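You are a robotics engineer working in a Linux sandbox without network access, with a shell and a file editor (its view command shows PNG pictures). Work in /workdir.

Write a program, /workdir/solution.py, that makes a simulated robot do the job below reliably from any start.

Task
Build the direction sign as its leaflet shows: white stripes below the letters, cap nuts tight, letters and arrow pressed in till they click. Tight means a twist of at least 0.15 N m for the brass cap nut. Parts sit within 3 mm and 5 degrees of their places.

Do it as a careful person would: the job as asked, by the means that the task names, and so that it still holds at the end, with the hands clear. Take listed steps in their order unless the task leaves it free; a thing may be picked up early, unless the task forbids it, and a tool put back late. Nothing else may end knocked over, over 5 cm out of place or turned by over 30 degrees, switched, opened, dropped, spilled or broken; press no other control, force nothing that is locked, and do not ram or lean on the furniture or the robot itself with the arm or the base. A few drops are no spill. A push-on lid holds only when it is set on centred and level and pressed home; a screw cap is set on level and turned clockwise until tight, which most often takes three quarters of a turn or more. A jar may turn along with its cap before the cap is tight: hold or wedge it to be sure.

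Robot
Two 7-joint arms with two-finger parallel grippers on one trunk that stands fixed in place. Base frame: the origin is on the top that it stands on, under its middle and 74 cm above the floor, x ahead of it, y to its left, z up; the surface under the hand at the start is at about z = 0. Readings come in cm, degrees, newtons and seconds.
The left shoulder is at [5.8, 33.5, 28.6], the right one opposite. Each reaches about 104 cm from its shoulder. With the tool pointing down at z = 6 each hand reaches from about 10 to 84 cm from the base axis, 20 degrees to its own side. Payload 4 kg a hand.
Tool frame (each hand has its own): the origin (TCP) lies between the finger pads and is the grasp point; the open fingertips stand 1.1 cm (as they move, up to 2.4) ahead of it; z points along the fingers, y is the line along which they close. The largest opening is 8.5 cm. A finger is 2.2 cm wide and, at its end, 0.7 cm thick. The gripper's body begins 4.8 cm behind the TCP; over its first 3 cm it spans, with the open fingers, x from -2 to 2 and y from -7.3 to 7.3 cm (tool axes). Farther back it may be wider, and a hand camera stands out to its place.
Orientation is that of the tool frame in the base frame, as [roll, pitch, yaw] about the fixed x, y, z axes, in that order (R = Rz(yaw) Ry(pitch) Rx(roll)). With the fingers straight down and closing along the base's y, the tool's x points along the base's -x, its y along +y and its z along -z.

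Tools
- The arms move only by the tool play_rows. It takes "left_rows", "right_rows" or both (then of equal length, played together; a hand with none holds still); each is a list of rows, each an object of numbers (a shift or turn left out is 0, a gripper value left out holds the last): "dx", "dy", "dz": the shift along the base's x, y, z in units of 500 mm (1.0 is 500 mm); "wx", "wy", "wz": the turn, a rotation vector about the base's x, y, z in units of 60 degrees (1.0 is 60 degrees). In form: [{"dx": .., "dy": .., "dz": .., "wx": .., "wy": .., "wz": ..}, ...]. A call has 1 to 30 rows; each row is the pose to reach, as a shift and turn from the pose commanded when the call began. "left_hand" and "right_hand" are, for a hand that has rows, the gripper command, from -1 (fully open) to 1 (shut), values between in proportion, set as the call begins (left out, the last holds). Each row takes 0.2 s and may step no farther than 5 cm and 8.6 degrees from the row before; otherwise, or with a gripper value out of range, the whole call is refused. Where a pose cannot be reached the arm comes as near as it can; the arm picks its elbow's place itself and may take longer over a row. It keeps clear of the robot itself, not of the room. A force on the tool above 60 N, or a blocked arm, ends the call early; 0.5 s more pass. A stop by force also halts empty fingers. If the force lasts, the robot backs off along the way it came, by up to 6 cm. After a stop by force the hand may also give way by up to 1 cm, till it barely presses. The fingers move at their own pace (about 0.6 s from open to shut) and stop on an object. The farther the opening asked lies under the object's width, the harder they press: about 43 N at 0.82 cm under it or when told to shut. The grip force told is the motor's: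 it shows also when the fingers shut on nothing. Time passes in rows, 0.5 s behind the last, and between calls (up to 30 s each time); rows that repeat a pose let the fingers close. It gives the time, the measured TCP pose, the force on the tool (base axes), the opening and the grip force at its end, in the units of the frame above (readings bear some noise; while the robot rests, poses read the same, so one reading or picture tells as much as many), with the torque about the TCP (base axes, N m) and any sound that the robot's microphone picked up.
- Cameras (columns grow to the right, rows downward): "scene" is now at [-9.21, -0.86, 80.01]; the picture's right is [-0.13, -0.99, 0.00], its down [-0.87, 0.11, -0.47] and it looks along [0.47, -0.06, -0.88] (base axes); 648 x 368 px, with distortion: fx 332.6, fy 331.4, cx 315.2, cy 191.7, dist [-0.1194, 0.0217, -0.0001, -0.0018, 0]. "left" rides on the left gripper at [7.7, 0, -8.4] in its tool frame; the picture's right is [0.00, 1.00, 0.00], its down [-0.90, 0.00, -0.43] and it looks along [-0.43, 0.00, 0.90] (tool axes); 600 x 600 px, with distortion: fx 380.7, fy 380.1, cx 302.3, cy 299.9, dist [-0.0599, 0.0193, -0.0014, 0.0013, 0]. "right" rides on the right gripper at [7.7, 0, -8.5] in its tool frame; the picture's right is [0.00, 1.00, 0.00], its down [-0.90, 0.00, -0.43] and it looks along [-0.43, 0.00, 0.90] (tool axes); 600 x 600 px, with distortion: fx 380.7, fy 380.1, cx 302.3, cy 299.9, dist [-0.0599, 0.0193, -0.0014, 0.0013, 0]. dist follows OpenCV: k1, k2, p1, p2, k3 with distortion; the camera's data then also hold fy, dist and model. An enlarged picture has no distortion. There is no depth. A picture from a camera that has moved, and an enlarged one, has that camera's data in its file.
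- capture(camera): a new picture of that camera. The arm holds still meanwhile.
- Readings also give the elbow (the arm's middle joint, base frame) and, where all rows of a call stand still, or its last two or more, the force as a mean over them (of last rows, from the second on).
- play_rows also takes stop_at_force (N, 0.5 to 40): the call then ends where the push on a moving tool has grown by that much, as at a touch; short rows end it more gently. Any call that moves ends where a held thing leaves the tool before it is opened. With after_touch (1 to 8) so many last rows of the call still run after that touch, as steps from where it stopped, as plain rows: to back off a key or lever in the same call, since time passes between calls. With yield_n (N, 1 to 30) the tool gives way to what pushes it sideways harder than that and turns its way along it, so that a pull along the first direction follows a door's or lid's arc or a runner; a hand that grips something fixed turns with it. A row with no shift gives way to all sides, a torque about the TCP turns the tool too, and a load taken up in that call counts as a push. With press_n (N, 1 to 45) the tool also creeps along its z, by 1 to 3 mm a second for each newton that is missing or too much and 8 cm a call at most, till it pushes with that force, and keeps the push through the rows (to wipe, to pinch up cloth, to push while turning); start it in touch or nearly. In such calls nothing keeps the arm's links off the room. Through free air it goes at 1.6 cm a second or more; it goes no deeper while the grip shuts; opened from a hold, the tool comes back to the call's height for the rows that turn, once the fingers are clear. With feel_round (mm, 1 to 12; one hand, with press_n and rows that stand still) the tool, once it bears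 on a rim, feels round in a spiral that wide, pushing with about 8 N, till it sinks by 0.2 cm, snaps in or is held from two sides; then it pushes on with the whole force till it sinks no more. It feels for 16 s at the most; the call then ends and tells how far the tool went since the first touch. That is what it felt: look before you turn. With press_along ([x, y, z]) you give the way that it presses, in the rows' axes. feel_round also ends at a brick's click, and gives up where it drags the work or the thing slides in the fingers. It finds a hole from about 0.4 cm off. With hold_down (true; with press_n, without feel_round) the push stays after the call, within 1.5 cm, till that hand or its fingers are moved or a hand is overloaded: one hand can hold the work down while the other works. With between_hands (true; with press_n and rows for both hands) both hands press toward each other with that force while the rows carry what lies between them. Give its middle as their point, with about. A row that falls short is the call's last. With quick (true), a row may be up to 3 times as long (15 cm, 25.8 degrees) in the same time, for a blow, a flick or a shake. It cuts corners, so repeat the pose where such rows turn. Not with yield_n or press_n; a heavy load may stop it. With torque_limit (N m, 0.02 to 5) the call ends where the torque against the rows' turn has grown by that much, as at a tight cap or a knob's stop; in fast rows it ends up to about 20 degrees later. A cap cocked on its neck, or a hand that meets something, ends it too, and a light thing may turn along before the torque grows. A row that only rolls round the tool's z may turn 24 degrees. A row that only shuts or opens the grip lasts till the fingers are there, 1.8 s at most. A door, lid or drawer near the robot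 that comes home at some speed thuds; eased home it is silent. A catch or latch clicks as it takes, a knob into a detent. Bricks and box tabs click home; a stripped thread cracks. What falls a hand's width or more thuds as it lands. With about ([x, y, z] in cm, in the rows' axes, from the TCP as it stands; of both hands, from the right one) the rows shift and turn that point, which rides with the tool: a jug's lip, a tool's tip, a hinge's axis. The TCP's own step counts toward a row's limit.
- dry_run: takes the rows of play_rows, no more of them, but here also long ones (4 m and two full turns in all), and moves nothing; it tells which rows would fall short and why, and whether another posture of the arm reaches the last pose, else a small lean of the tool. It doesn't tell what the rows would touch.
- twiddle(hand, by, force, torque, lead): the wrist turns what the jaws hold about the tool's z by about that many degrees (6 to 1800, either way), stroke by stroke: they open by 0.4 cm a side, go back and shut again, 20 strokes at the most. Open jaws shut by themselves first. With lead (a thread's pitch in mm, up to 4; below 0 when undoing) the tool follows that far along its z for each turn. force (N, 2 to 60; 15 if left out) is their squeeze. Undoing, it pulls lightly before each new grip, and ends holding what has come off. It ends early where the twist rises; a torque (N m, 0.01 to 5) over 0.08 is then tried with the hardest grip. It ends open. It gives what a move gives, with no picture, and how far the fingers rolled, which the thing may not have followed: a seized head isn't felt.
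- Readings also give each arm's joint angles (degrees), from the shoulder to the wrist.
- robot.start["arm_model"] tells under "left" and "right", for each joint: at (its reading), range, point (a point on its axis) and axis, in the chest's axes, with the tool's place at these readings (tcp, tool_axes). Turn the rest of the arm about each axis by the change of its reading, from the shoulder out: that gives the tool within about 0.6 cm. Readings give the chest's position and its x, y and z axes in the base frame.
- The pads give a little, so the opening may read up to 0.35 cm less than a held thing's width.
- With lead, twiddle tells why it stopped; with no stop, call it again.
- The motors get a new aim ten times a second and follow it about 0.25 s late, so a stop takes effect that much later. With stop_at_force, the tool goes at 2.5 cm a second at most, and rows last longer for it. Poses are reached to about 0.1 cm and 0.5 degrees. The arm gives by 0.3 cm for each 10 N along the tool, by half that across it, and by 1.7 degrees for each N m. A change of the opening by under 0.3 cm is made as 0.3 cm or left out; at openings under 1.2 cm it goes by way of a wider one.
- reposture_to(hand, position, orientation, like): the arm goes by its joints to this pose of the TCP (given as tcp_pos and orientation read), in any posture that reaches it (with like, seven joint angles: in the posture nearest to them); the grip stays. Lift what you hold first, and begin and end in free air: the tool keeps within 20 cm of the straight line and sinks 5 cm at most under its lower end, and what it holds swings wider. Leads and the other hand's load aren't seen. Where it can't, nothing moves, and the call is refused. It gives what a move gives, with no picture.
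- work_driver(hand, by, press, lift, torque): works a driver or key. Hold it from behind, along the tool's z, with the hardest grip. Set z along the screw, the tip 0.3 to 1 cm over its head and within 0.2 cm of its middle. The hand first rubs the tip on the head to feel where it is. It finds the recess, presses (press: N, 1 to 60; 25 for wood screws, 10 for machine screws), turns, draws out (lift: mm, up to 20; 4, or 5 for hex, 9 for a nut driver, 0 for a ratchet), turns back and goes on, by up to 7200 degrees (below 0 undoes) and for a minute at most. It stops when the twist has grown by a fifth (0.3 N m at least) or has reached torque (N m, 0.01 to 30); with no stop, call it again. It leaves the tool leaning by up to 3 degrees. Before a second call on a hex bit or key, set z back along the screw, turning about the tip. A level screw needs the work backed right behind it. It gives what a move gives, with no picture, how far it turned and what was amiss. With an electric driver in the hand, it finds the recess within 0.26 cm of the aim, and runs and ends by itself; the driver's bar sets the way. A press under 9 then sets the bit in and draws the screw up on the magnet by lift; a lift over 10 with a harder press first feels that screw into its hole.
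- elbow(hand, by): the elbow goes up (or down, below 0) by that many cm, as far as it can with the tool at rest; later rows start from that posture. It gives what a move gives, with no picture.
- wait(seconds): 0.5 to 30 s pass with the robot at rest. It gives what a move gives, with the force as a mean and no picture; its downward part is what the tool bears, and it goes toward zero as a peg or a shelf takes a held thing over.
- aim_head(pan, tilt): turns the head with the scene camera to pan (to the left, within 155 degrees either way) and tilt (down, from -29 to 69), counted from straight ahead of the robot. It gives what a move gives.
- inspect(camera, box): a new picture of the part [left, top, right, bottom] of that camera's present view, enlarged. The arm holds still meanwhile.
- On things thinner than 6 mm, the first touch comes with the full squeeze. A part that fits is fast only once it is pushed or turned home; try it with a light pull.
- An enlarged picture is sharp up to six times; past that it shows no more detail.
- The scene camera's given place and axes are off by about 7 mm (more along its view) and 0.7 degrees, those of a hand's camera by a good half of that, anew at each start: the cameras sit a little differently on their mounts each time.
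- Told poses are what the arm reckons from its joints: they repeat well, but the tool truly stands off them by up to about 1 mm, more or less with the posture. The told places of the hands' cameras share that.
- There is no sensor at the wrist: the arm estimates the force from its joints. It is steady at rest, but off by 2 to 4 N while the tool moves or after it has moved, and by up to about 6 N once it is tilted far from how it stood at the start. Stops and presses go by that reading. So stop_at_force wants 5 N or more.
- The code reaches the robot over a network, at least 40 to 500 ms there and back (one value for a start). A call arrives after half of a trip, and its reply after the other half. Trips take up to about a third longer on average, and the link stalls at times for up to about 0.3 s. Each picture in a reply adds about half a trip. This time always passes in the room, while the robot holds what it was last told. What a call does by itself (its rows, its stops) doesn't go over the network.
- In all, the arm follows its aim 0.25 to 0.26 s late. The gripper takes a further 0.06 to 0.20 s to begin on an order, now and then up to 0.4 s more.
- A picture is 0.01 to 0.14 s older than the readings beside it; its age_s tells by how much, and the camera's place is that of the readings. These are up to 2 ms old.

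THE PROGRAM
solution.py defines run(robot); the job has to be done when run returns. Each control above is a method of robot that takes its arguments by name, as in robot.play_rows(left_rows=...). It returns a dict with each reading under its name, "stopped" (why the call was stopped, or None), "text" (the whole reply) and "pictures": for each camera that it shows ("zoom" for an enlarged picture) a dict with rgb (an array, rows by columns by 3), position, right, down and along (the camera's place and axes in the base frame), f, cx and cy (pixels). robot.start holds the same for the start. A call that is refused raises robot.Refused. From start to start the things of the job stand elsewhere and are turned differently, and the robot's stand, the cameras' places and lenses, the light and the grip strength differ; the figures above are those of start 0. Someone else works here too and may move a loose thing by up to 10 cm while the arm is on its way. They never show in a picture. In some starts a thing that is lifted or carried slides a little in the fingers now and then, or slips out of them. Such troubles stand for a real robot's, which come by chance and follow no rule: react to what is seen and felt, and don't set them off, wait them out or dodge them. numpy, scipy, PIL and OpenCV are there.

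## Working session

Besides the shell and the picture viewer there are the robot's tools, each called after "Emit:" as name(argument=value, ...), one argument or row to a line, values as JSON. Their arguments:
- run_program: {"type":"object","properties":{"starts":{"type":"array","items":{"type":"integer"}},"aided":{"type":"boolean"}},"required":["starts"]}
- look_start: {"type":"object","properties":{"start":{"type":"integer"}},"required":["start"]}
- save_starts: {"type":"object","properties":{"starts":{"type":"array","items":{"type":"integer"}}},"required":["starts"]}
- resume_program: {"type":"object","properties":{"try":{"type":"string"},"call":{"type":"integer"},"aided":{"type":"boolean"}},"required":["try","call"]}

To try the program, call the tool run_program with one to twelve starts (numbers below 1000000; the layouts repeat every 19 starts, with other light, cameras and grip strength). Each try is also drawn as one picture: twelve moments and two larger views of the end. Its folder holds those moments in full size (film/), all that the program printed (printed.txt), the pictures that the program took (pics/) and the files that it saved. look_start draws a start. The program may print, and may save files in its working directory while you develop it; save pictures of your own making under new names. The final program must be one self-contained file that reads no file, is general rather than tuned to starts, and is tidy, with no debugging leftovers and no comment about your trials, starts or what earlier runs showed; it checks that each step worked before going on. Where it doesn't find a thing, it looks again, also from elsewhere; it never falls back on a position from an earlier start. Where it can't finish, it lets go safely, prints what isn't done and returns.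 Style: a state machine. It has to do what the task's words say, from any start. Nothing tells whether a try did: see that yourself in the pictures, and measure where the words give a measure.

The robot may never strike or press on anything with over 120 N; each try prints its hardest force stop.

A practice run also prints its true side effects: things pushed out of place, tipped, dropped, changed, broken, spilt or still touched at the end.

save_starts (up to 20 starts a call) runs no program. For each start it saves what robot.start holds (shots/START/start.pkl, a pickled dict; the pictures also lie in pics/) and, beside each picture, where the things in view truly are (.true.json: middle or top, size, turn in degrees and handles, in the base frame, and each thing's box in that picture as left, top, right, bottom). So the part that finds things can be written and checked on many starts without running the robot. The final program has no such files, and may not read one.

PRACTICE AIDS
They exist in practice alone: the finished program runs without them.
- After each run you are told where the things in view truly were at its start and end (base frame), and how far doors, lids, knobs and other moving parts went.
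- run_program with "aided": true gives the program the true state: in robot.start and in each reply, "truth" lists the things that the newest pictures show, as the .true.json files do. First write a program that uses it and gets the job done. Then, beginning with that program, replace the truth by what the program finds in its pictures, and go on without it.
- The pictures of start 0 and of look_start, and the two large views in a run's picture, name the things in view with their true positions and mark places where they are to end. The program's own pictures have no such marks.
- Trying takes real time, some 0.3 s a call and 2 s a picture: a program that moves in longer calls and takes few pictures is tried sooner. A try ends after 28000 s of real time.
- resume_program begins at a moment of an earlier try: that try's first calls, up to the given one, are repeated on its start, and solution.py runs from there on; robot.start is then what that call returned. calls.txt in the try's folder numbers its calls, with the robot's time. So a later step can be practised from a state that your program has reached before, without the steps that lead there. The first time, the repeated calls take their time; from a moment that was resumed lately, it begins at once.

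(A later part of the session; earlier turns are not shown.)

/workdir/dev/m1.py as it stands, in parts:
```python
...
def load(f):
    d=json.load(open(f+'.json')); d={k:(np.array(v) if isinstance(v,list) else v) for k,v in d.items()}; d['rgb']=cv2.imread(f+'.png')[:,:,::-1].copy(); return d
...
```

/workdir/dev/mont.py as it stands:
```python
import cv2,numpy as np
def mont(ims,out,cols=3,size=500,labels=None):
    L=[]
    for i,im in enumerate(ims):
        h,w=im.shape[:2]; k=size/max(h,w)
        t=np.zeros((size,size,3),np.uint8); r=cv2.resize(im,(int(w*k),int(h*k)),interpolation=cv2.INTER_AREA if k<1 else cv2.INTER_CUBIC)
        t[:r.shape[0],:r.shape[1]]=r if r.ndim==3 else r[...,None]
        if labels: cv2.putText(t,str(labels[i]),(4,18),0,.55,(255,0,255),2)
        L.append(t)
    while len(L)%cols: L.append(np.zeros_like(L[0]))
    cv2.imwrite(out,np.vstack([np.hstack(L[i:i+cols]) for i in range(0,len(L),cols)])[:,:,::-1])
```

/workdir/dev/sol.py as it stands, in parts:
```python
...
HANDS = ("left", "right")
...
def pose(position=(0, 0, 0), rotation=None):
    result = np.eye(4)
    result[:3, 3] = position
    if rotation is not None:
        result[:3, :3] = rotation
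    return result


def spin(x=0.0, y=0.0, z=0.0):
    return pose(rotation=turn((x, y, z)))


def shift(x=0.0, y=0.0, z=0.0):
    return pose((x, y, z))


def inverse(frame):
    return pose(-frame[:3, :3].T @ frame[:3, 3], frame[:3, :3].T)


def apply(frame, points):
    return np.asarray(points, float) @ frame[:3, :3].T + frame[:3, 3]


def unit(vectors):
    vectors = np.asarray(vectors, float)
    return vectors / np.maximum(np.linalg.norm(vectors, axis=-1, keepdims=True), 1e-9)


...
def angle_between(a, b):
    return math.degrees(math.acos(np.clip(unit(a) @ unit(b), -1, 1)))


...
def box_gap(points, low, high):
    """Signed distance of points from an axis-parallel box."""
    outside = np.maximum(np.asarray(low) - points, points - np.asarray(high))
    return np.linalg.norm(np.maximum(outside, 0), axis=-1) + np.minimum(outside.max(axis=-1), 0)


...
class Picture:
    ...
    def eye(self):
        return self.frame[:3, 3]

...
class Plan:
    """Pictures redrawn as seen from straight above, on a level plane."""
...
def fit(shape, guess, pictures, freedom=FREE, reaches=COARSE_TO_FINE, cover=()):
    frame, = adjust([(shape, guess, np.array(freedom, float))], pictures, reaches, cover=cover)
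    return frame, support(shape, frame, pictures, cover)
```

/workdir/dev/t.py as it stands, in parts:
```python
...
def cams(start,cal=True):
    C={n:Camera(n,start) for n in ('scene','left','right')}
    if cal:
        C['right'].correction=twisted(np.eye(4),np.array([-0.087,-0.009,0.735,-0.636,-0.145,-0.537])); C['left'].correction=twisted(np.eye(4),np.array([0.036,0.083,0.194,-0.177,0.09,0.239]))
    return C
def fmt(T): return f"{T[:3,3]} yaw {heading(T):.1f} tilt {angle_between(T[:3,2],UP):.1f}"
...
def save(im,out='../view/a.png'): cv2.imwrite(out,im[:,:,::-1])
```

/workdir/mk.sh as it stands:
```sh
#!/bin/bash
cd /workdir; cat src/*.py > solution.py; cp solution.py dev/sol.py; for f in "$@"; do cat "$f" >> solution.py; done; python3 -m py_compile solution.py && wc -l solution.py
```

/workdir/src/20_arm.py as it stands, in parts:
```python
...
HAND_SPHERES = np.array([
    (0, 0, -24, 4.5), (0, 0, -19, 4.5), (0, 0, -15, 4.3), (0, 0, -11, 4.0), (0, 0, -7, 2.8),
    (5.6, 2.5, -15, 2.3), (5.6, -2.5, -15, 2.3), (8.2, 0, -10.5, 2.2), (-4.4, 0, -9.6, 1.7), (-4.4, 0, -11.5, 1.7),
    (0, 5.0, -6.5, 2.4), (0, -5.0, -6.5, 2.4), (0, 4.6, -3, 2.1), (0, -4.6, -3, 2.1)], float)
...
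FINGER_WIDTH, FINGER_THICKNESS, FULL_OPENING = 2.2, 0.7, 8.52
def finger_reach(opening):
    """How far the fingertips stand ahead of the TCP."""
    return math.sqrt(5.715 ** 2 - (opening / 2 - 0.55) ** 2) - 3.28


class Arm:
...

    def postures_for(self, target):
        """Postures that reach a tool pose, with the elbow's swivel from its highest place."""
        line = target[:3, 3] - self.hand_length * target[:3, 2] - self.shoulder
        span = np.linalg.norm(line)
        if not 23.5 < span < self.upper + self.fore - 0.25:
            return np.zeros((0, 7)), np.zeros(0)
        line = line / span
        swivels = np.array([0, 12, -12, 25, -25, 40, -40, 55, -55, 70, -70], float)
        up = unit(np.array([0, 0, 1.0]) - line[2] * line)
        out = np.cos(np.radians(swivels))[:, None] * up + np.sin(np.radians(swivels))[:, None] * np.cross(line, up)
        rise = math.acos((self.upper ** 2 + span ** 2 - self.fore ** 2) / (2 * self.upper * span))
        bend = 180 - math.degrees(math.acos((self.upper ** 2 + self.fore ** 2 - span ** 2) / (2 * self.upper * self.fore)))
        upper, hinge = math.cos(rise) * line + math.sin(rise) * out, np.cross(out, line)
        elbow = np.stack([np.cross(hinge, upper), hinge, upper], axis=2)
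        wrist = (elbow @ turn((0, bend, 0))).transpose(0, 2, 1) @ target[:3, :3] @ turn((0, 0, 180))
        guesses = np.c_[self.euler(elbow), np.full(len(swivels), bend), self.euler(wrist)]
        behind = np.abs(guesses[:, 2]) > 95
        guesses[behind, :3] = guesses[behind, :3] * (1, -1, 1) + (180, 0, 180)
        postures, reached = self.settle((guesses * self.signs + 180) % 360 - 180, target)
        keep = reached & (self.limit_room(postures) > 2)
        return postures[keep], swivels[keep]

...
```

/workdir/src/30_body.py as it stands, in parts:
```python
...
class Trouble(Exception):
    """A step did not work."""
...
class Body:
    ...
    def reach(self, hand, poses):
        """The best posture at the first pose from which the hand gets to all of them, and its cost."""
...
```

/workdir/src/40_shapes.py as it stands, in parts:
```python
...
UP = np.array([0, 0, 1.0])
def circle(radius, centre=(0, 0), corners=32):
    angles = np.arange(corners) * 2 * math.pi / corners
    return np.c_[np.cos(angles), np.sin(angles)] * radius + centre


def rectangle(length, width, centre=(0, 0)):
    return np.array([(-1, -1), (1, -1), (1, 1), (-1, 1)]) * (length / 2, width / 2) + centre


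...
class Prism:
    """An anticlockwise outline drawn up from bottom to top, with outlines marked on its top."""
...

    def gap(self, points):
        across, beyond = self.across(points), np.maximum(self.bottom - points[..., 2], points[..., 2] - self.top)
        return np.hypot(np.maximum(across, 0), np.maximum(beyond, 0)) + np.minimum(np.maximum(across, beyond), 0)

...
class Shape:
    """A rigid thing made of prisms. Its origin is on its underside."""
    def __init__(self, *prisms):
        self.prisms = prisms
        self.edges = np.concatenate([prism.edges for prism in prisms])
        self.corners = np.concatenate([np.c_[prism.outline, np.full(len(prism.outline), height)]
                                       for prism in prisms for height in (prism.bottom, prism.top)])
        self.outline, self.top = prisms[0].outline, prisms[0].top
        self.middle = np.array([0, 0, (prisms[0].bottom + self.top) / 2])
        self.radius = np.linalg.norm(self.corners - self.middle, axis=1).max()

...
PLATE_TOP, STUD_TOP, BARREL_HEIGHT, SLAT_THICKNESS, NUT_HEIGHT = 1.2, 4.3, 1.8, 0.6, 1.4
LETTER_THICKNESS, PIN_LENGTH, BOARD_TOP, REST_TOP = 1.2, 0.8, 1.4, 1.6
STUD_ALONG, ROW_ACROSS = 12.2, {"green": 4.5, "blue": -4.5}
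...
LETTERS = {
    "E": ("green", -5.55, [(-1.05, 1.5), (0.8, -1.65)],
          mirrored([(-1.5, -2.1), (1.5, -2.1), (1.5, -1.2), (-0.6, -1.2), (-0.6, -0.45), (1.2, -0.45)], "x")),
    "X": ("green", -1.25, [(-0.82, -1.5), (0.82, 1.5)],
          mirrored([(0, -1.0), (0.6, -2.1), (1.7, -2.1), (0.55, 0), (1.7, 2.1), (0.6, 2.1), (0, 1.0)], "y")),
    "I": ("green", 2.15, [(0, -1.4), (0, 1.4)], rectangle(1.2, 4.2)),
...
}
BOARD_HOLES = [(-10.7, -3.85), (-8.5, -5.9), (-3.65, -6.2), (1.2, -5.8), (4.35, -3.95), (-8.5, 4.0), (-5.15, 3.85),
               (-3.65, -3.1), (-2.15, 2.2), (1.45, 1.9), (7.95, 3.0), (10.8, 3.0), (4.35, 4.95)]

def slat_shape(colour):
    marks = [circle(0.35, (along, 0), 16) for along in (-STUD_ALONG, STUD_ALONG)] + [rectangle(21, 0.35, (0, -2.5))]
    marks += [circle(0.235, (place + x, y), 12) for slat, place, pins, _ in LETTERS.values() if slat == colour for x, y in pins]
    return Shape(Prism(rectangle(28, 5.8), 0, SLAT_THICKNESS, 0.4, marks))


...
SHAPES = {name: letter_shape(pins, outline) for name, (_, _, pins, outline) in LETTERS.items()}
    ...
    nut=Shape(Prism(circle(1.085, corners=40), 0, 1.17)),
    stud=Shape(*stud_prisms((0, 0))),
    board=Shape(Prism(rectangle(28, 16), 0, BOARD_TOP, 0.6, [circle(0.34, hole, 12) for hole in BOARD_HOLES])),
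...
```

View /workdir/view/a.png

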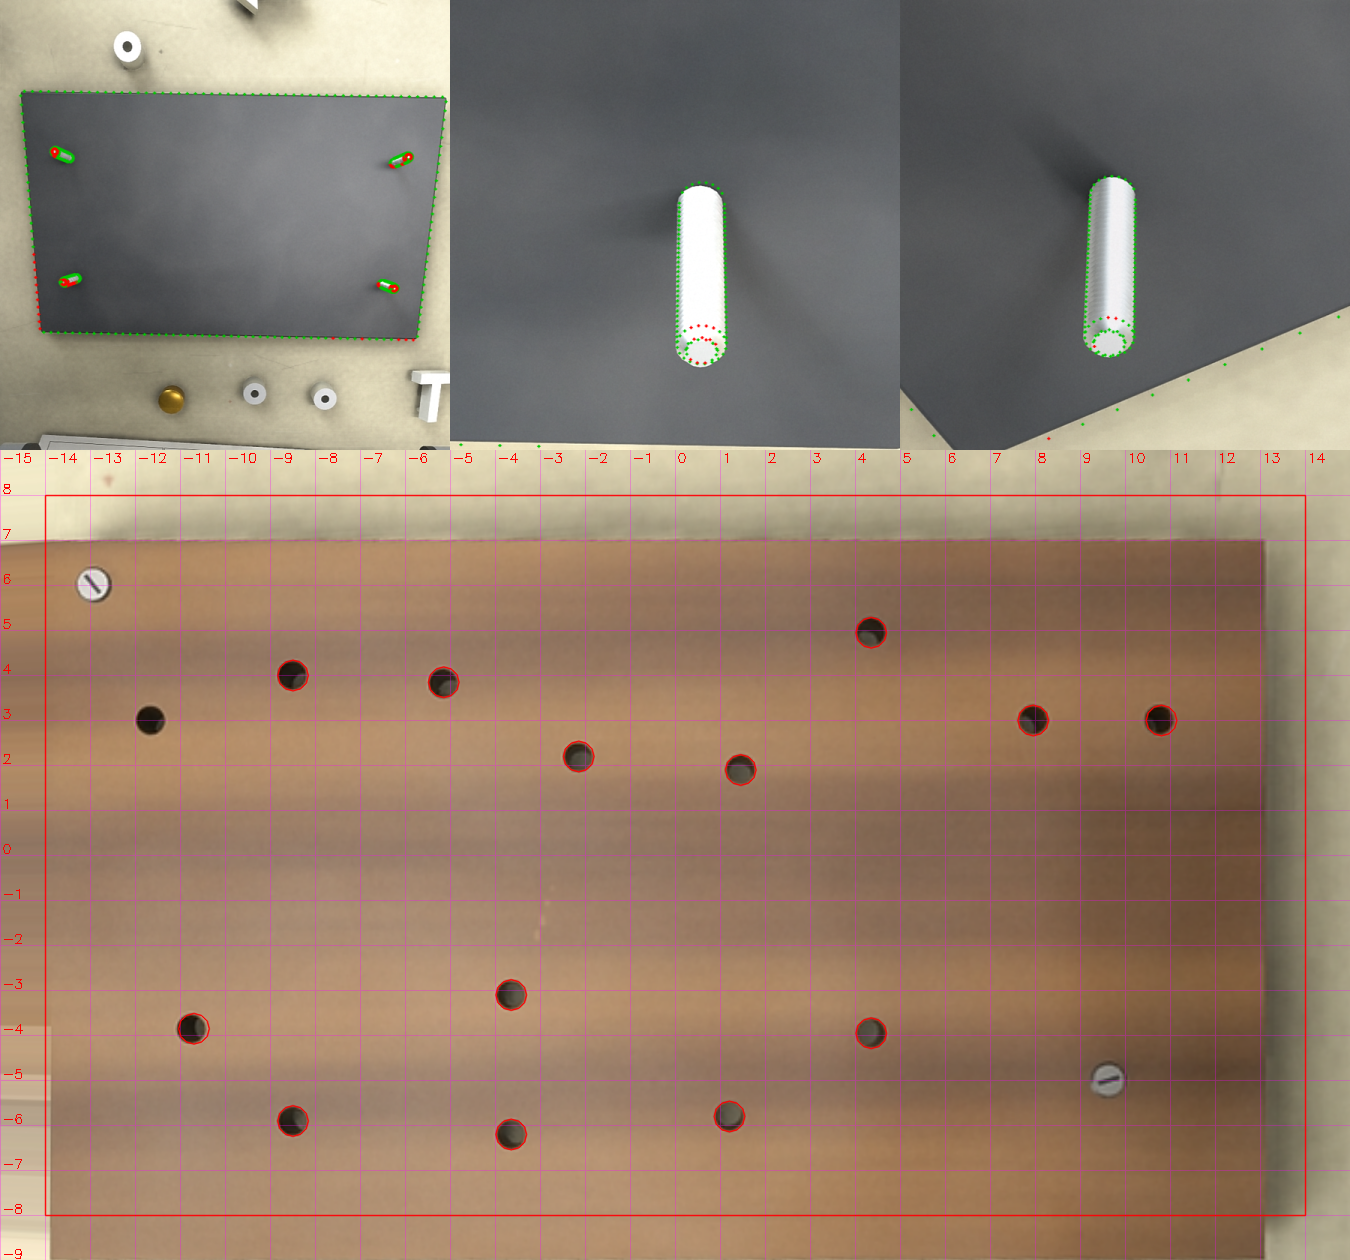

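```bash
cd /workdir/dev; cat > t2.py <<'EOF'
from t import *
st=pickle.load(open('../shots/0/start.pkl','rb')); C=cams(st)
S=pickle.load(open('../runs/006_start0/S.pkl','rb'))
print(list(S))
ims=[]
k=[k for k in S if k.startswith('L')]
d=S[k[0]]; d=d.get('pic',d) if isinstance(d,dict) else d
print(type(d), list(d) if isinstance(d,dict) else len(d))
for n in (0,4,11,15):
    st=pickle.load(open(f'../shots/{n}/start.pkl','rb')); C=cams(st,n==0)
    R=pickle.load(open(f'../runs/008_start{n}/S.pkl','rb')); 
    if n==0: print({k:type(v) for k,v in R.items()})
EOF
python3 t2.py; cat ../exp/e2.py
```

```text
['L0', 'L1', 'L2', 'L3', 'L4', 'L5', 'L6', 'L7', 'L8', 'L9', 'L10', 'L11', 'L12', 'R0', 'R1', 'R2', 'R3', 'R4', 'R5', 'R6', 'R7', 'R8', 'R9', 'R10', 'R11', 'R12', 'S0', 'S1', 'S2', 'S3', 'S4', 'S5', 'S6', 'S7', 'S8', 'S9', 'S10', 'S11', 'S12', 'start']
<class 'dict'> ['position', 'right', 'down', 'along', 'f', 'cx', 'cy', 'fy', 'dist', 'model', 'age_s', 'rgb', 'tcp', 'q']
{'start': <class 'dict'>, 'wide': <class 'dict'>, 'tiles': <class 'list'>, 'truth': <class 'list'>, 'hand': <class 'dict'>, 'handT': <class 'numpy.ndarray'>, 'hand2': <class 'dict'>, 'hand2T': <class 'numpy.ndarray'>}
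import pickle, time
def run(robot):
    b=Body(robot); S={'start':robot.start}
    t=time.time()
    for h in HANDS: b.park(h)
    r=b.call('aim_head',pan=-10,tilt=66); print(r['clock'],r['pictures'].keys())
    S['wide']=robot.capture(camera='scene')['pictures']['scene']
    S['tiles']=[]
    for x0 in (40,220,400):
        for y0 in (40,150,240):
            S['tiles'].append(robot.inspect(camera='scene',box=[x0,y0,x0+216,y0+123])['pictures']['zoom'])
    S['truth']=r['truth']
    print(time.time()-t)
    b.travel('left',pointing_down((33,14,30),-100+360*0))
    S['hand']=robot.inspect(camera='scene',box=[130,0,346,123])['pictures']['zoom'];S['handT']=b.tool('left')
    b.travel('left',pointing_down((33,0,30),90))
    S['hand2']=robot.inspect(camera='scene',box=[180,0,396,123])['pictures']['zoom'];S['hand2T']=b.tool('left')
    b.travel('right',pointing_down((30,0,12),-60))
    b.travel('right',pointing_down((20,10,12),-120))
    b.travel('right',pointing_down((35,-35,12),120))
    print(time.time()-t,b.reading['clock'])
    pickle.dump(S,open('S.pkl','wb'))
```

```bash
cd /workdir/dev; cat > t2.py <<'EOF'
from t import *
ims=[]
for n in (0,4,11,15):
    R=pickle.load(open(f'../runs/008_start{n}/S.pkl','rb')); C=cams(R['start'],n==0)
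    P=[Picture(C['scene'],t) for t in R['tiles']]
    pl=Plan(P,(-12,-80),(82,75),0,6)
    ims.append(pl.rgb.transpose(1,0,2)[::-1,::-1].clip(0,255).astype(np.uint8))
    print([ (t['name'],t['centre'][:2]) for t in R['truth'] if 'slat' in t['name'] or 'plate' in t['name']])
save(np.vstack([np.hstack(ims[:2]),np.hstack(ims[2:])]))
EOF
python3 t2.py
```

```text
[('dark sign backplate', [33.3, -9.1]), ('green sign slat', [37.2, -38.0]), ('blue sign slat', [37.2, -47.0])]
[('dark sign backplate', [32.1, -7.0]), ('green sign slat', [27.2, -38.0]), ('blue sign slat', [27.2, -47.0])]
[('dark sign backplate', [27.3, 4.1]), ('green sign slat', [37.2, -23.0]), ('blue sign slat', [37.2, -32.0])]
[('dark sign backplate', [34.9, -26.5]), ('green sign slat', [37.2, -53.0]), ('blue sign slat', [37.2, -62.0])]
```

View /workdir/view/a.png

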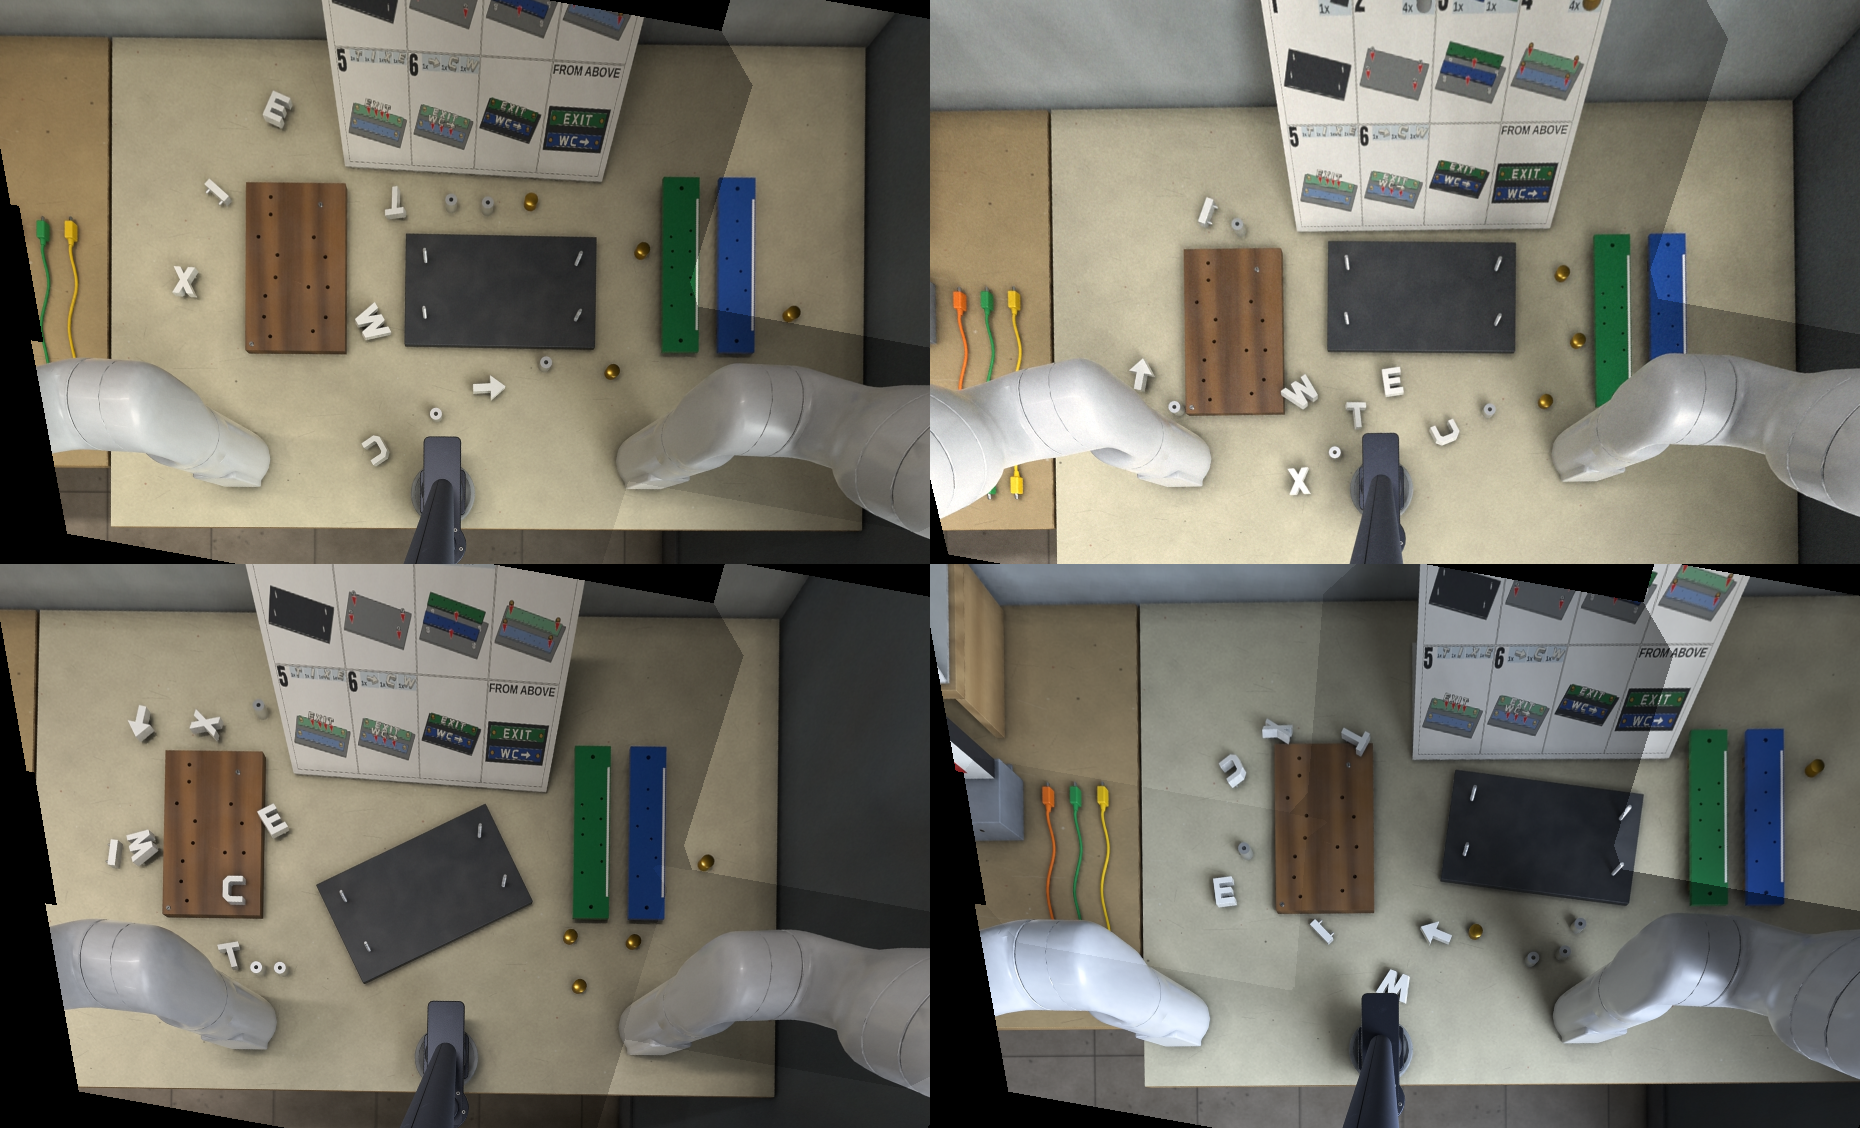

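```bash
cd /workdir; python3 - <<'EOF'
s=open('src/40_shapes.py').read()
a=s.index("BOARD_HOLES = ["); b=s.index("def slat_shape")
H=[(-11.67,3.0),(-10.75, -3.85), (-8.5, -5.9), (-3.65, -6.2), (1.2, -5.8), (4.35, -3.95), (-8.5, 4.0), (-5.15, 3.85),(-3.65, -3.1), (-2.15, 2.2), (1.45, 1.9), (7.95, 3.0), (10.8, 3.0), (4.35, 4.95)]
H=[(round(x+.9,2),round(y+1,2)) for x,y in H]
s=s[:a]+"BOARD_HOLES = "+str(H[:7])[:-1]+",\n               "+str(H[7:])[1:]+"\n\n\n"+s[b:]
open('src/40_shapes.py','w').write(s)
EOF
./mk.sh; cd dev; cat > t2.py <<'EOF'
from t import *
import glob
st=pickle.load(open('../shots/0/start.pkl','rb')); C=cams(st)
S=pickle.load(open('../runs/006_start0/S.pkl','rb'))
P=[Picture(C['left'],S['L%d'%k]) for k in range(13)]
B,s=fit(SHAPES['board'],shift(36.3,24),P); print(fmt(B),s)
o=Shape(Prism(rectangle(28,16),0,1.4,.3)); U,s=fit(o,B,P); print('outline',(inverse(B)@U)[:3,3],s)
out=[]
for h in BOARD_HOLES:
    o=Shape(Prism(circle(.34,h,24),1.39,1.4,.05,ends=(False,True))); U,s=fit(o,B,P,(1,1,.001,.001,.001,.001),(.1,.05,.03,.02)); out.append(tuple((np.array(h)+(inverse(B)@U)[:2,3]).round(2).tolist()))
print(out)
for n in range(19):
    T=json.load(open(glob.glob(f'../shots/{n}/pics/*scene.true.json')[0]))['things']
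    print(n,[(t['centre'][:2],t['yaw']) for t in T if 'plate' in t['name']],[t['centre'][:2] for t in T if 'green' in t['name']],len(T))
EOF
python3 t2.py
```

```text
870 solution.py
[36.323 23.998 -0.036] yaw -0.0 tilt 0.1 0.5940944685504453
outline [-0.014 -0.     0.013] 0.7574463914800943
[(-10.87, 4.06), (-9.83, -2.87), (-7.64, -4.83), (-2.73, -5.17), (2.12, -4.77), (5.28, -2.93), (-7.71, 4.95), (-4.27, 4.91), (-2.72, -2.07), (-1.23, 3.16), (2.38, 2.89), (8.91, 4.01), (11.72, 4.02), (5.18, 5.91)]
0 [([33.3, -9.1], -91.0)] [[37.2, -38.0]] 16
1 [([29.8, -27.8], -17.0)] [[37.2, -53.0]] 16
2 [([31.7, -8.5], -89.0)] [[37.2, -38.0]] 16
3 [([33.2, -2.5], -90.0)] [[37.2, -33.0]] 16
4 [([32.1, -7.0], -91.0)] [[27.2, -38.0]] 16
5 [([34.9, -18.4], 93.0)] [[37.2, -43.0]] 16
6 [([21.8, -14.0], 96.0)] [[37.2, -43.0]] 16
7 [([33.2, -12.5], -90.0)] [[37.2, -43.0]] 16
8 [([32.9, -13.5], -92.0)] [[37.2, -43.0]] 16
9 [([34.2, -13.6], -92.0)] [[37.2, -43.0]] 16
10 [([32.8, -19.4], -93.0)] [[37.2, -48.0]] 16
11 [([27.3, 4.1], -63.0)] [[37.2, -23.0]] 16
12 [([22.4, -0.3], -3.0)] [[32.2, -33.0]] 16
13 [([31.2, -2.2], -84.0)] [[37.2, -33.0]] 16
14 [([34.3, -2.9], -93.0)] [[37.2, -33.0]] 16
15 [([34.9, -26.5], -98.0)] [[37.2, -53.0]] 16
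16 [([34.0, -10.3], -92.0)] [[37.2, -43.0]] 16
17 [([33.2, -2.5], -90.0)] [[37.2, -33.0]] 16
18 [([28.2, -8.0], -89.0)] [[32.2, -38.0]] 16
```

```bash
cd /workdir; python3 - <<'EOF'
s=open('src/40_shapes.py').read()
a=s.index("BOARD_HOLES = ["); b=s.index("def slat_shape")
s=s[:a]+'''BOARD_HOLES = [(-10.8, 4.02), (-9.83, -2.87), (-7.62, -4.87), (-2.73, -5.18), (2.12, -4.78), (5.26, -2.94), (-7.65, 4.98),
               (-4.26, 4.88), (-2.73, -2.08), (-1.24, 3.18), (2.36, 2.9), (8.88, 4.0), (11.7, 4.0), (5.22, 5.93)]


'''+s[b:]
s=s.replace('''    stud=Shape(''','''    rest=Shape(Prism(rectangle(2.4, 5.8), 0, REST_TOP, 1.0)),
    finger=Shape(Prism(rectangle(FINGER_WIDTH, 1.0, (0, 0.5)), -4.5, 0, 1.0)),
    stud=Shape(''')
open('src/40_shapes.py','w').write(s)
EOF
cat > src/50_bench.py <<'EOF'

# ---------------------------------------------------------------- what lies on the table

ROUND = ("barrel", "nut")
SLAT_LEVEL = PLATE_TOP + BARREL_HEIGHT


class Part:
    def __init__(self, kind, frame):
        self.kind, self.shape, self.frame = kind, SHAPES[kind], frame

    @property
    def middle(self):
        return apply(self.frame, self.shape.middle)


def equivalents(kind, frame):
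    """The poses in which a part of this kind looks the same as in the given one."""
    if kind in ("X", "I"):
        return [frame, frame @ spin(z=180)]
    if kind not in ROUND:
        return [frame]
    axis = frame[:3, 2]
    level = unit(np.cross(UP, axis)) if abs(axis[2]) < 0.98 else unit(np.cross(axis, (1, 0, 0)))
    frame = pose(frame[:3, 3], np.c_[np.cross(level, axis), level, axis])
    frames = [frame @ spin(z=angle) for angle in range(0, 360, 30)]
    if kind == "barrel":
        frames += [other @ shift(z=BARREL_HEIGHT) @ spin(y=180) for other in frames]
    return frames


class Bench:
    """The things on the table, as far as they have been seen."""

    def __init__(self):
        self.fixtures = []      # the wooden board and the slats' rests
        self.plate = None
        self.loose = []
        self.built = []         # the parts on the plate; their frames are relative to it

    def sign(self):
        """Shapes and poses of the plate and of what is built on it."""
        if self.plate is None:
            return []
        return [(self.plate.shape, self.plate.frame)] + [(part.shape, self.plate.frame @ part.frame) for part in self.built]

    def things(self, without=None):
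        return [(part.shape, part.frame) for part in self.fixtures + self.loose if part is not without] + self.sign()

    def gap(self, points, without=None, matters=3.0):
        """Distance of points from the table and the things on it, right as far as it matters."""
        gaps = points[..., 2].copy()
        middle = points.reshape(-1, 3).mean(axis=0)
        spread = np.linalg.norm(points - middle, axis=-1).max()
        for shape, frame in self.things(without):
            back = inverse(frame)
            if box_gap(apply(back, middle), shape.low, shape.high) < spread + matters:
                gaps = np.minimum(gaps, shape.gap(apply(back, points)))
        return gaps
EOF
cat > src/55_grasps.py <<'EOF'

# ---------------------------------------------------------------- choosing a grasp

FINGER_PLAY = 0.8           # the fingers open this much wider than the part
FINGER_MARGIN = 0.15        # and keep this far from other things
HOVER = 4.0                 # the hand comes in from this far
MOST_TILT = 51.0
DEPTHS = np.arange(-2.5, 0.95, 0.05)
OFFSETS = np.arange(-2, 3) * 0.275


class Pinch:
    """Two opposite faces of a part that the fingers can hold, from the given angles round their normal."""

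    def __init__(self, shape, origin, width, angles, rotation=np.eye(4), offsets=(0,), cost=0.0):
        self.frame = shift(*origin) @ rotation @ spin(y=180)
        self.width, self.angles, self.offsets, self.cost = width, angles, offsets, cost
        x, z = (values.ravel() for values in np.meshgrid(np.arange(-2.45, 2.5, 0.1), np.arange(-1.45, 1.5, 0.1)))
        self.faces = [np.c_[x, z][shape.gap(apply(self.frame, np.c_[x, np.full(len(x), side * (width / 2 - 0.05)), z])) < 0.01]
                      for side in (-1, 1)]
        self.best = self.area(0, 0, DEPTHS[-1])

    def area(self, angle, offset, depth):
        """How much of the smaller face the pads cover."""
        cosine, sine = math.cos(math.radians(angle)), math.sin(math.radians(angle))
        return min(np.sum((np.abs(x * cosine - z * sine - offset) < FINGER_WIDTH / 2) & (x * sine + z * cosine < depth))
                   for x, z in (face.T for face in self.faces))

    def depths(self, frame, angle, gap):
        """For each of the offsets, how far past the faces' middle the fingertips may go."""
        x = np.arange(-6, 7) * 0.275
        outer = FINGER_PLAY / 2 + FINGER_THICKNESS + 0.25 * np.maximum(-DEPTHS, 0)
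        y = np.array([-1, 1])[:, None, None] * (self.width / 2 + np.array([0, 0.5, 1])[:, None] * outer)
        points = np.stack(np.broadcast_arrays(x[:, None, None], y.reshape(6, -1), DEPTHS), axis=-1)
        blocked = (gap(apply(frame @ self.frame @ spin(y=angle), points)) < FINGER_MARGIN).any(axis=1)
        limits = np.where(blocked.any(axis=1), DEPTHS[blocked.argmax(axis=1)] - 0.05, DEPTHS[-1])
        return {offset: limits[np.abs(x - offset) < FINGER_WIDTH / 2 + 0.01].min() for offset in self.offsets}


class Grasp:
    def __init__(self, pinch, angle, offset, depth, flipped):
        self.pinch, self.angle, self.offset, self.depth, self.flipped = pinch, angle, offset, depth, flipped
        self.width = pinch.width
        self.tool = (pinch.frame @ spin(y=angle) @ shift(x=offset, z=depth - finger_reach(pinch.width))
                     @ spin(z=180 * flipped))
        self.quality = min(1.0, pinch.area(angle, offset, depth) / pinch.best)


def pinches_of(kind):
    shape = SHAPES[kind]
    slight, any_way = (0, 12, -12, 24, -24), (0, 15, -15, 30, -30, 45, -45, 90, -90, 135, -135, 180)
    if kind == "barrel":
        return [Pinch(shape, (0, 0, 0.9), 1.88, any_way[:7], offsets=OFFSETS)]
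    if kind == "nut":
        return [Pinch(shape, (0, 0, 0.6), 2.17, any_way, offsets=OFFSETS)]
    if kind == "I":
        return [Pinch(shape, (0, 0, 0.6), 4.2, any_way + (40, -40, 50, -50), offsets=OFFSETS),
                Pinch(shape, (0, 0, 0.6), 1.2, slight, spin(z=90), cost=1.0),
                Pinch(shape, (0, 0, 0.6), 1.2, (0, 180), spin(y=90) @ spin(z=90), cost=1.0)]
    if kind == "arrow":
        return [Pinch(shape, (-1.2, 0, 0.6), 1.2, slight)]
    if kind in LETTERS:
        return [Pinch(shape, (0.3 * (kind == "C"), 0, 0.6), 4.2, slight)]
    return [Pinch(shape, (along, 0, 0.3), 5.8, slight, cost=abs(along) / 3) for along in (0, 3, -3, 6, -6)]


PINCHES = {kind: pinches_of(kind) for kind in (*LETTERS, *ROW_ACROSS, *ROUND)}


class Transfer:
    """One hand takes a part from one pose to another; the poses are the ones that the grasp refers to."""

    def __init__(self, hand, grasp, start, goal, cost):
        self.hand, self.grasp, self.start, self.goal, self.cost = hand, grasp, start, goal, cost


class Planner:
    """Finds transfers for a part. What it works out for one pose is kept for the next search."""

    def __init__(self, body, bench, part):
        self.body, self.bench, self.part = body, bench, part
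        self.known = {}

    def gap(self, points):
        return self.bench.gap(points, self.part)

    def remembered(self, key, work_out):
        if key not in self.known:
            self.known[key] = work_out()
        return self.known[key]

    def hand_fits(self, hand, tool):
        """The arm's posture at a tool pose and its cost, if the hand is clear of the things there."""
        if self.body.arms[hand].span(tool) is None:
            return None, math.inf
        gaps = self.gap(apply(tool, HAND_SPHERES[:-2, :3])) - HAND_SPHERES[:-2, 3]
        if gaps.min() < 0.2:
            return None, math.inf
        posture, cost = self.body.reach(hand, [tool, tool @ shift(z=-HOVER), shift(z=HOVER + 2) @ tool])
        return posture, cost + max(0.0, 1.5 - gaps.min())

    def options(self, frames, pinch, angle):
        """The poses in which a pinch can be had from an angle, with the tool's tilt and the depths."""
        found = []
        for frame in frames:
            tilt = angle_between((frame @ pinch.frame @ spin(y=angle))[:3, 2], -UP)
            if tilt < MOST_TILT:
                key = (frame.round(3).tobytes(), id(pinch), angle)
                found.append((frame, tilt, self.remembered(key, lambda: pinch.depths(frame, angle, self.gap)), key))
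        return found

    def transfer(self, starts, goals, straight=False, leeway=0.0, limit=math.inf, least=0.25):
        """The best transfer between any of the poses that costs less than the limit. The fingers may
        go so much leeway deeper than there is room for at the goal."""
        best = None
        ways = [(pinch.cost + abs(angle) / 60, pinch, angle) for pinch in PINCHES[self.part.kind]
                for angle in pinch.angles if not (straight and angle)]
        for base, pinch, angle in sorted(ways, key=lambda way: way[0]):
            if base >= limit:
                break
            places = self.options(goals, pinch, angle)
            picks = self.options(starts, pinch, angle) if places else []
            pairs = []
            for pick in picks:
                for place in places:
                    depths = [(offset, round(min(pick[2][offset], place[2][offset] + leeway), 2)) for offset in pinch.offsets]
                    grasps = [self.remembered((id(pinch), angle, *depth), lambda: [Grasp(pinch, angle, *depth, flipped) for flipped in (0, 1)])
                              for depth in depths if not (straight and depth[0])]
                    both = max(grasps, key=lambda pair: pair[0].quality - 0.1 * abs(pair[0].offset))
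                    if both[0].quality >= least:
                        cost = base + 6 * (1 - both[0].quality) ** 2 + (pick[1] + place[1]) / 40
                        pairs += [(cost, grasp, pick, place) for grasp in both]
            for cost, grasp, pick, place in sorted(pairs, key=lambda pair: pair[0]):
                if cost >= limit:
                    break
                for hand in HANDS:
                    ends = []
                    for frame, _, _, key in (pick, place):
                        ends.append(self.remembered((hand, grasp.flipped, key), lambda: self.hand_fits(hand, frame @ grasp.tool)))
                        if ends[-1][0] is None:
                            break
                    else:
                        total = cost + ends[0][1] + ends[1][1] + np.abs(ends[0][0] - ends[1][0]).max() / 300
                        if total < limit:
                            best, limit = Transfer(hand, grasp, pick[0], place[0], total), total
        return best

    def resting_poses(self):
        """How the part can be put down on the way, with its middle over the origin."""
        kind = self.part.kind
        if kind == "I":
            return [shift(z=0.6) @ spin(y=90) @ shift(z=-0.6)]
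        if kind == "nut":
            return [np.eye(4), shift(z=1.085) @ spin(y=90) @ shift(z=-0.6)]
        return [shift(z=PIN_LENGTH if kind in LETTERS else 0)]

    def free_spots(self):
        """Places on the table with room round them, the ones that both hands reach best first."""
        x, y = (values.ravel() for values in np.meshgrid(np.arange(14, 58, 2.0), np.arange(-50, 51, 2.0)))
        spots = np.c_[x, y, np.zeros(len(x))]
        ring = np.pad(circle(1, corners=12), ((0, 0), (0, 1)))
        radius = min(self.part.shape.radius, 3.2) + 1.8
        round_about = spots[:, None] + np.concatenate([ring * radius, ring * radius / 2, [(0, 0, 0)]]) + (0, 0, 0.7)
        free = (self.gap(round_about).min(axis=1) > 0.69) & (self.body.room.gap(spots + (0, 0, 12)) > 6)
        free &= self.body.room.on_table(spots, 8)
        awkward = sum(np.abs(np.linalg.norm(spots[:, :2] - arm.shoulder[:2], axis=1) - 45) ** 2 for arm in self.body.arms.values())
        chosen = []
        for spot in spots[free][np.argsort(awkward[free])]:
            if all(np.linalg.norm(spot - other) > 7 for other in chosen):
                chosen.append(spot)
        return chosen[:14]

    def by_way_of_table(self, starts, goals, straight, leeway, limit):
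        """The first of two transfers that get the part to its goal by way of a spot on the table."""
        best = None
        for spot in self.free_spots():
            for rest in self.resting_poses():
                for yaw in range(0, 360, 30) if self.part.kind not in ROUND or rest[2, 2] < 0.5 else (0,):
                    frame = pose(spot) @ spin(z=yaw) @ rest
                    if self.gap(apply(shift(z=0.3) @ frame, self.part.shape.edges[:, :3])).min() < 0.25:
                        continue
                    between = equivalents(self.part.kind, frame)
                    second = self.transfer(between, goals, straight, leeway, limit)
                    first = second and self.transfer(starts, between, limit=limit - second.cost, least=0.15)
                    if first:
                        best, limit = first, first.cost + second.cost
                        best.cost = limit
            if best:
                break
        return best

    def plan(self, goals, straight=False, leeway=0.0):
        """The next transfer, and whether it ends at one of the goals."""
        starts = equivalents(self.part.kind, self.part.frame)
        goals = [frame for goal in goals for frame in equivalents(self.part.kind, goal)]
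        direct = self.transfer(starts, goals, straight, leeway)
        if direct is None or direct.cost > DETOUR + 3:
            detour = self.by_way_of_table(starts, goals, straight, leeway, direct.cost - DETOUR if direct else math.inf)
            if detour:
                return detour, False
        if direct is None:
            raise Trouble(f"there is no way to take the {self.part.kind} to its place")
        return direct, True
EOF
python3 - <<'EOF'
s=open('/workdir/src/55_grasps.py').read()
s=s.replace("MOST_TILT = 51.0\n","MOST_TILT = 51.0\nDETOUR = 3.0                # what it costs to put a part down on the way\n")
open('/workdir/src/55_grasps.py','w').write(s)
s=open('/workdir/src/40_shapes.py').read()
s=s.replace("        self.outline, self.top = prisms[0].outline, prisms[0].top\n","        self.outline, self.top = prisms[0].outline, prisms[0].top\n        self.low, self.high = self.corners.min(axis=0), self.corners.max(axis=0)\n")
open('/workdir/src/40_shapes.py','w').write(s)
s=open('/workdir/src/20_arm.py').read()
s=s.replace('''    def postures_for(self, target):
        """Postures that reach a tool pose, with the elbow's swivel from its highest place."""
        line = target[:3, 3] - self.hand_length * target[:3, 2] - self.shoulder
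        span = np.linalg.norm(line)
        if not 23.5 < span < self.upper + self.fore - 0.25:
            return np.zeros((0, 7)), np.zeros(0)
        line = line / span
''','''    def span(self, target):
        """The line from the shoulder to the wrist at a tool pose, if the arm can span it."""
        line = target[:3, 3] - self.hand_length * target[:3, 2] - self.shoulder
        return line if 23.5 < np.linalg.norm(line) < self.upper + self.fore - 0.25 else None

    def postures_for(self, target):
        """Postures that reach a tool pose, with the elbow's swivel from its highest place."""
        line = self.span(target)
        if line is None:
            return np.zeros((0, 7)), np.zeros(0)
        line, span = unit(line), np.linalg.norm(line)
''')
open('/workdir/src/20_arm.py','w').write(s)
s=open('/workdir/src/30_body.py').read()
s=s.replace('''    def gap(self, points):
        """Distance of points from the walls''','''    def on_table(self, points, margin=0.0):
        low, high = self.table
        return ((points[..., :2] > low + margin) & (points[..., :2] < high - margin)).all(axis=-1)

    def gap(self, points):
        """Distance of points from the walls''')
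open('/workdir/src/30_body.py','w').write(s)
EOF
./mk.sh; cd dev; python3 - <<'EOF'
import json,glob,collections
for n in (0,1,5,11,15):
    for f in sorted(glob.glob(f'../shots/{n}/pics/*.true.json')):
        T=json.load(open(f))['things']; print(n,f[-18:],len(T),sorted(set(t['name'] for t in T)-{'dark sign backplate','green sign slat','blue sign slat','standoff barrel','brass cap nut'}))
T=json.load(open(glob.glob('../shots/15/pics/*scene.true.json')[0]))['things']
for t in T: print(t)
EOF
```

```text
1144 solution.py
0 000_left.true.json 16 ['white letter e', 'white letter i', 'white letter t', 'white letter w', 'white letter x']
0 00_right.true.json 16 ['white letter e', 'white letter i', 'white letter t', 'white letter w', 'white letter x']
0 00_scene.true.json 16 ['white letter e', 'white letter i', 'white letter t', 'white letter w', 'white letter x']
1 000_left.true.json 16 ['white letter c', 'white letter e', 'white letter i', 'white letter t', 'white letter w', 'white letter x']
1 00_right.true.json 16 ['white letter c', 'white letter e', 'white letter i', 'white letter t', 'white letter w', 'white letter x']
1 00_scene.true.json 16 ['white letter c', 'white letter e', 'white letter i', 'white letter t', 'white letter w', 'white letter x']
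5 000_left.true.json 16 ['white letter e', 'white letter i', 'white letter t', 'white letter w', 'white letter x']
5 00_right.true.json 16 ['white letter e', 'white letter i', 'white letter t', 'white letter w', 'white letter x']
5 00_scene.true.json 16 ['white letter e', 'white letter i', 'white letter t', 'white letter w', 'white letter x']
11 000_left.true.json 16 ['white letter c', 'white letter e', 'white letter i', 'white letter t', 'white letter w', 'white letter x']
11 00_right.true.json 16 ['white letter c', 'white letter e', 'white letter i', 'white letter t', 'white letter w', 'white letter x']
11 00_scene.true.json 16 ['white letter c', 'white letter e', 'white letter i', 'white letter t', 'white letter w', 'white letter x']
15 000_left.true.json 16 ['white letter c', 'white letter e', 'white letter i', 'white letter t', 'white letter w', 'white letter x', 'white pinned arrow']
15 00_right.true.json 16 ['white letter c', 'white letter e', 'white letter i', 'white letter t', 'white letter w', 'white letter x', 'white pinned arrow']
15 00_scene.true.json 16 ['white letter c', 'white letter e', 'white letter i', 'white letter t', 'white letter w', 'white letter x', 'white pinned arrow']
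{'name': 'dark sign backplate', 'centre': [34.9, -26.5, 2.2], 'size': [31.0, 18.0, 4.3], 'yaw': -98.0, 'tilt': 0, 'foot_top_z': [0.0, 4.3], 'box': [275, 123, 402, 202]}
{'name': 'green sign slat', 'centre': [37.2, -53.0, 1.9], 'size': [28.0, 5.8, 0.6], 'yaw': 0.0, 'tilt': 0, 'foot_top_z': [1.6, 2.2], 'box': [387, 87, 450, 165]}
{'name': 'blue sign slat', 'centre': [37.2, -62.0, 1.9], 'size': [28.0, 5.8, 0.6], 'yaw': 0.0, 'tilt': 0, 'foot_top_z': [1.6, 2.2], 'box': [412, 80, 453, 143]}
{'name': 'standoff barrel', 'centre': [20.5, -32.4, 0.9], 'size': [1.9, 1.8, 1.8], 'yaw': -112.0, 'tilt': 0, 'foot_top_z': [0.0, 1.8], 'box': [376, 192, 385, 201]}
{'name': 'standoff barrel', 'centre': [16.0, -29.9, 0.9], 'size': [1.9, 1.8, 1.8], 'yaw': 59.0, 'tilt': 0, 'foot_top_z': [0.0, 1.8], 'box': [375, 210, 384, 220]}
{'name': 'standoff barrel', 'centre': [33.1, 22.0, 0.9], 'size': [1.9, 1.8, 1.8], 'yaw': 15.0, 'tilt': 0, 'foot_top_z': [0.0, 1.8], 'box': [158, 222, 168, 231]}
{'name': 'standoff barrel', 'centre': [15.1, -24.7, 0.9], 'size': [1.9, 1.8, 1.8], 'yaw': 89.0, 'tilt': 0, 'foot_top_z': [0.0, 1.8], 'box': [359, 221, 367, 230]}
{'name': 'brass cap nut', 'centre': [45.9, -71.2, 0.7], 'size': [2.2, 2.2, 1.4], 'yaw': -121.0, 'tilt': 0, 'foot_top_z': [0.0, 1.4]}
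{'name': 'brass cap nut', 'centre': [19.7, -15.6, 0.7], 'size': [2.2, 2.2, 1.4], 'yaw': -154.0, 'tilt': 0, 'foot_top_z': [0.0, 1.4], 'box': [317, 217, 326, 227]}
{'name': 'white letter e', 'centre': [26.3, 25.3, 1.0], 'size': [3.0, 4.2, 2.0], 'yaw': -83.0, 'tilt': 0, 'foot_top_z': [0.0, 2.0], 'box': [146, 244, 164, 266]}
{'name': 'white letter x', 'centre': [52.0, 16.5, 1.1], 'size': [3.4, 4.2, 2.0], 'yaw': 173.0, 'tilt': 27, 'foot_top_z': [-0.7, 3.0], 'box': [161, 154, 179, 165]}
{'name': 'white letter i', 'centre': [20.2, 9.4, 0.6], 'size': [1.2, 4.2, 2.0], 'yaw': -47.0, 'tilt': 90, 'foot_top_z': [0.0, 1.2], 'box': [215, 250, 233, 264]}
{'name': 'white letter t', 'centre': [50.4, 4.0, 1.6], 'size': [3.2, 4.2, 2.0], 'yaw': 151.0, 'tilt': 0, 'foot_top_z': [0.6, 2.6], 'box': [206, 144, 223, 156]}
{'name': 'white letter w', 'centre': [10.9, -2.5, 0.9], 'size': [5.2, 4.2, 2.0], 'yaw': 67.0, 'tilt': 13, 'foot_top_z': [-0.8, 2.7], 'box': [272, 265, 295, 283]}
{'name': 'white letter c', 'centre': [46.2, 23.7, 0.9], 'size': [3.2, 4.2, 2.0], 'yaw': 118.0, 'tilt': 15, 'foot_top_z': [-0.8, 2.5], 'box': [139, 178, 156, 195]}
{'name': 'white pinned arrow', 'centre': [19.2, -8.9, 1.0], 'size': [5.2, 3.8, 2.0], 'yaw': 67.0, 'tilt': 0, 'foot_top_z': [0.0, 2.0], 'box': [286, 225, 308, 240]}
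```

```bash
cd /workdir
cd dev; cat > t2.py <<'EOF'
from t import *
ims=[]
for n,ks in ((15,(0,4)),(4,(1,7))):
  R=pickle.load(open(f'../runs/008_start{n}/S.pkl','rb'))
  for k in ks:
    im=cv2.GaussianBlur(R['tiles'][k]['rgb'].astype(np.float32),(0,0),1); L=np.log(im+8)
    br=L[...,2]-L[...,0]; gr=L[...,1]-(L[...,0]+L[...,2])/2
    m=np.median(br); print(n,k,im.shape,m,np.median(gr),np.median(im,axis=(0,1)))
    ims.append(np.hstack([im.astype(np.uint8),cv2.applyColorMap(np.clip((br-m)*400+100,0,255).astype(np.uint8),cv2.COLORMAP_TURBO)[:,:,::-1]]))
save(np.vstack(ims))
EOF
python3 t2.py
```

```text
15 0 (372, 648, 3) -0.07294893 0.04318285 [119.413 120.863 110.762]
15 4 (372, 648, 3) -0.05299878 0.037602425 [117.706 119.201 110.641]
4 1 (372, 648, 3) -0.19205141 0.051630497 [170.918 158.301 136.074]
4 7 (372, 648, 3) -0.0117845535 0.023385286 [132.038 130.477 121.598]
```

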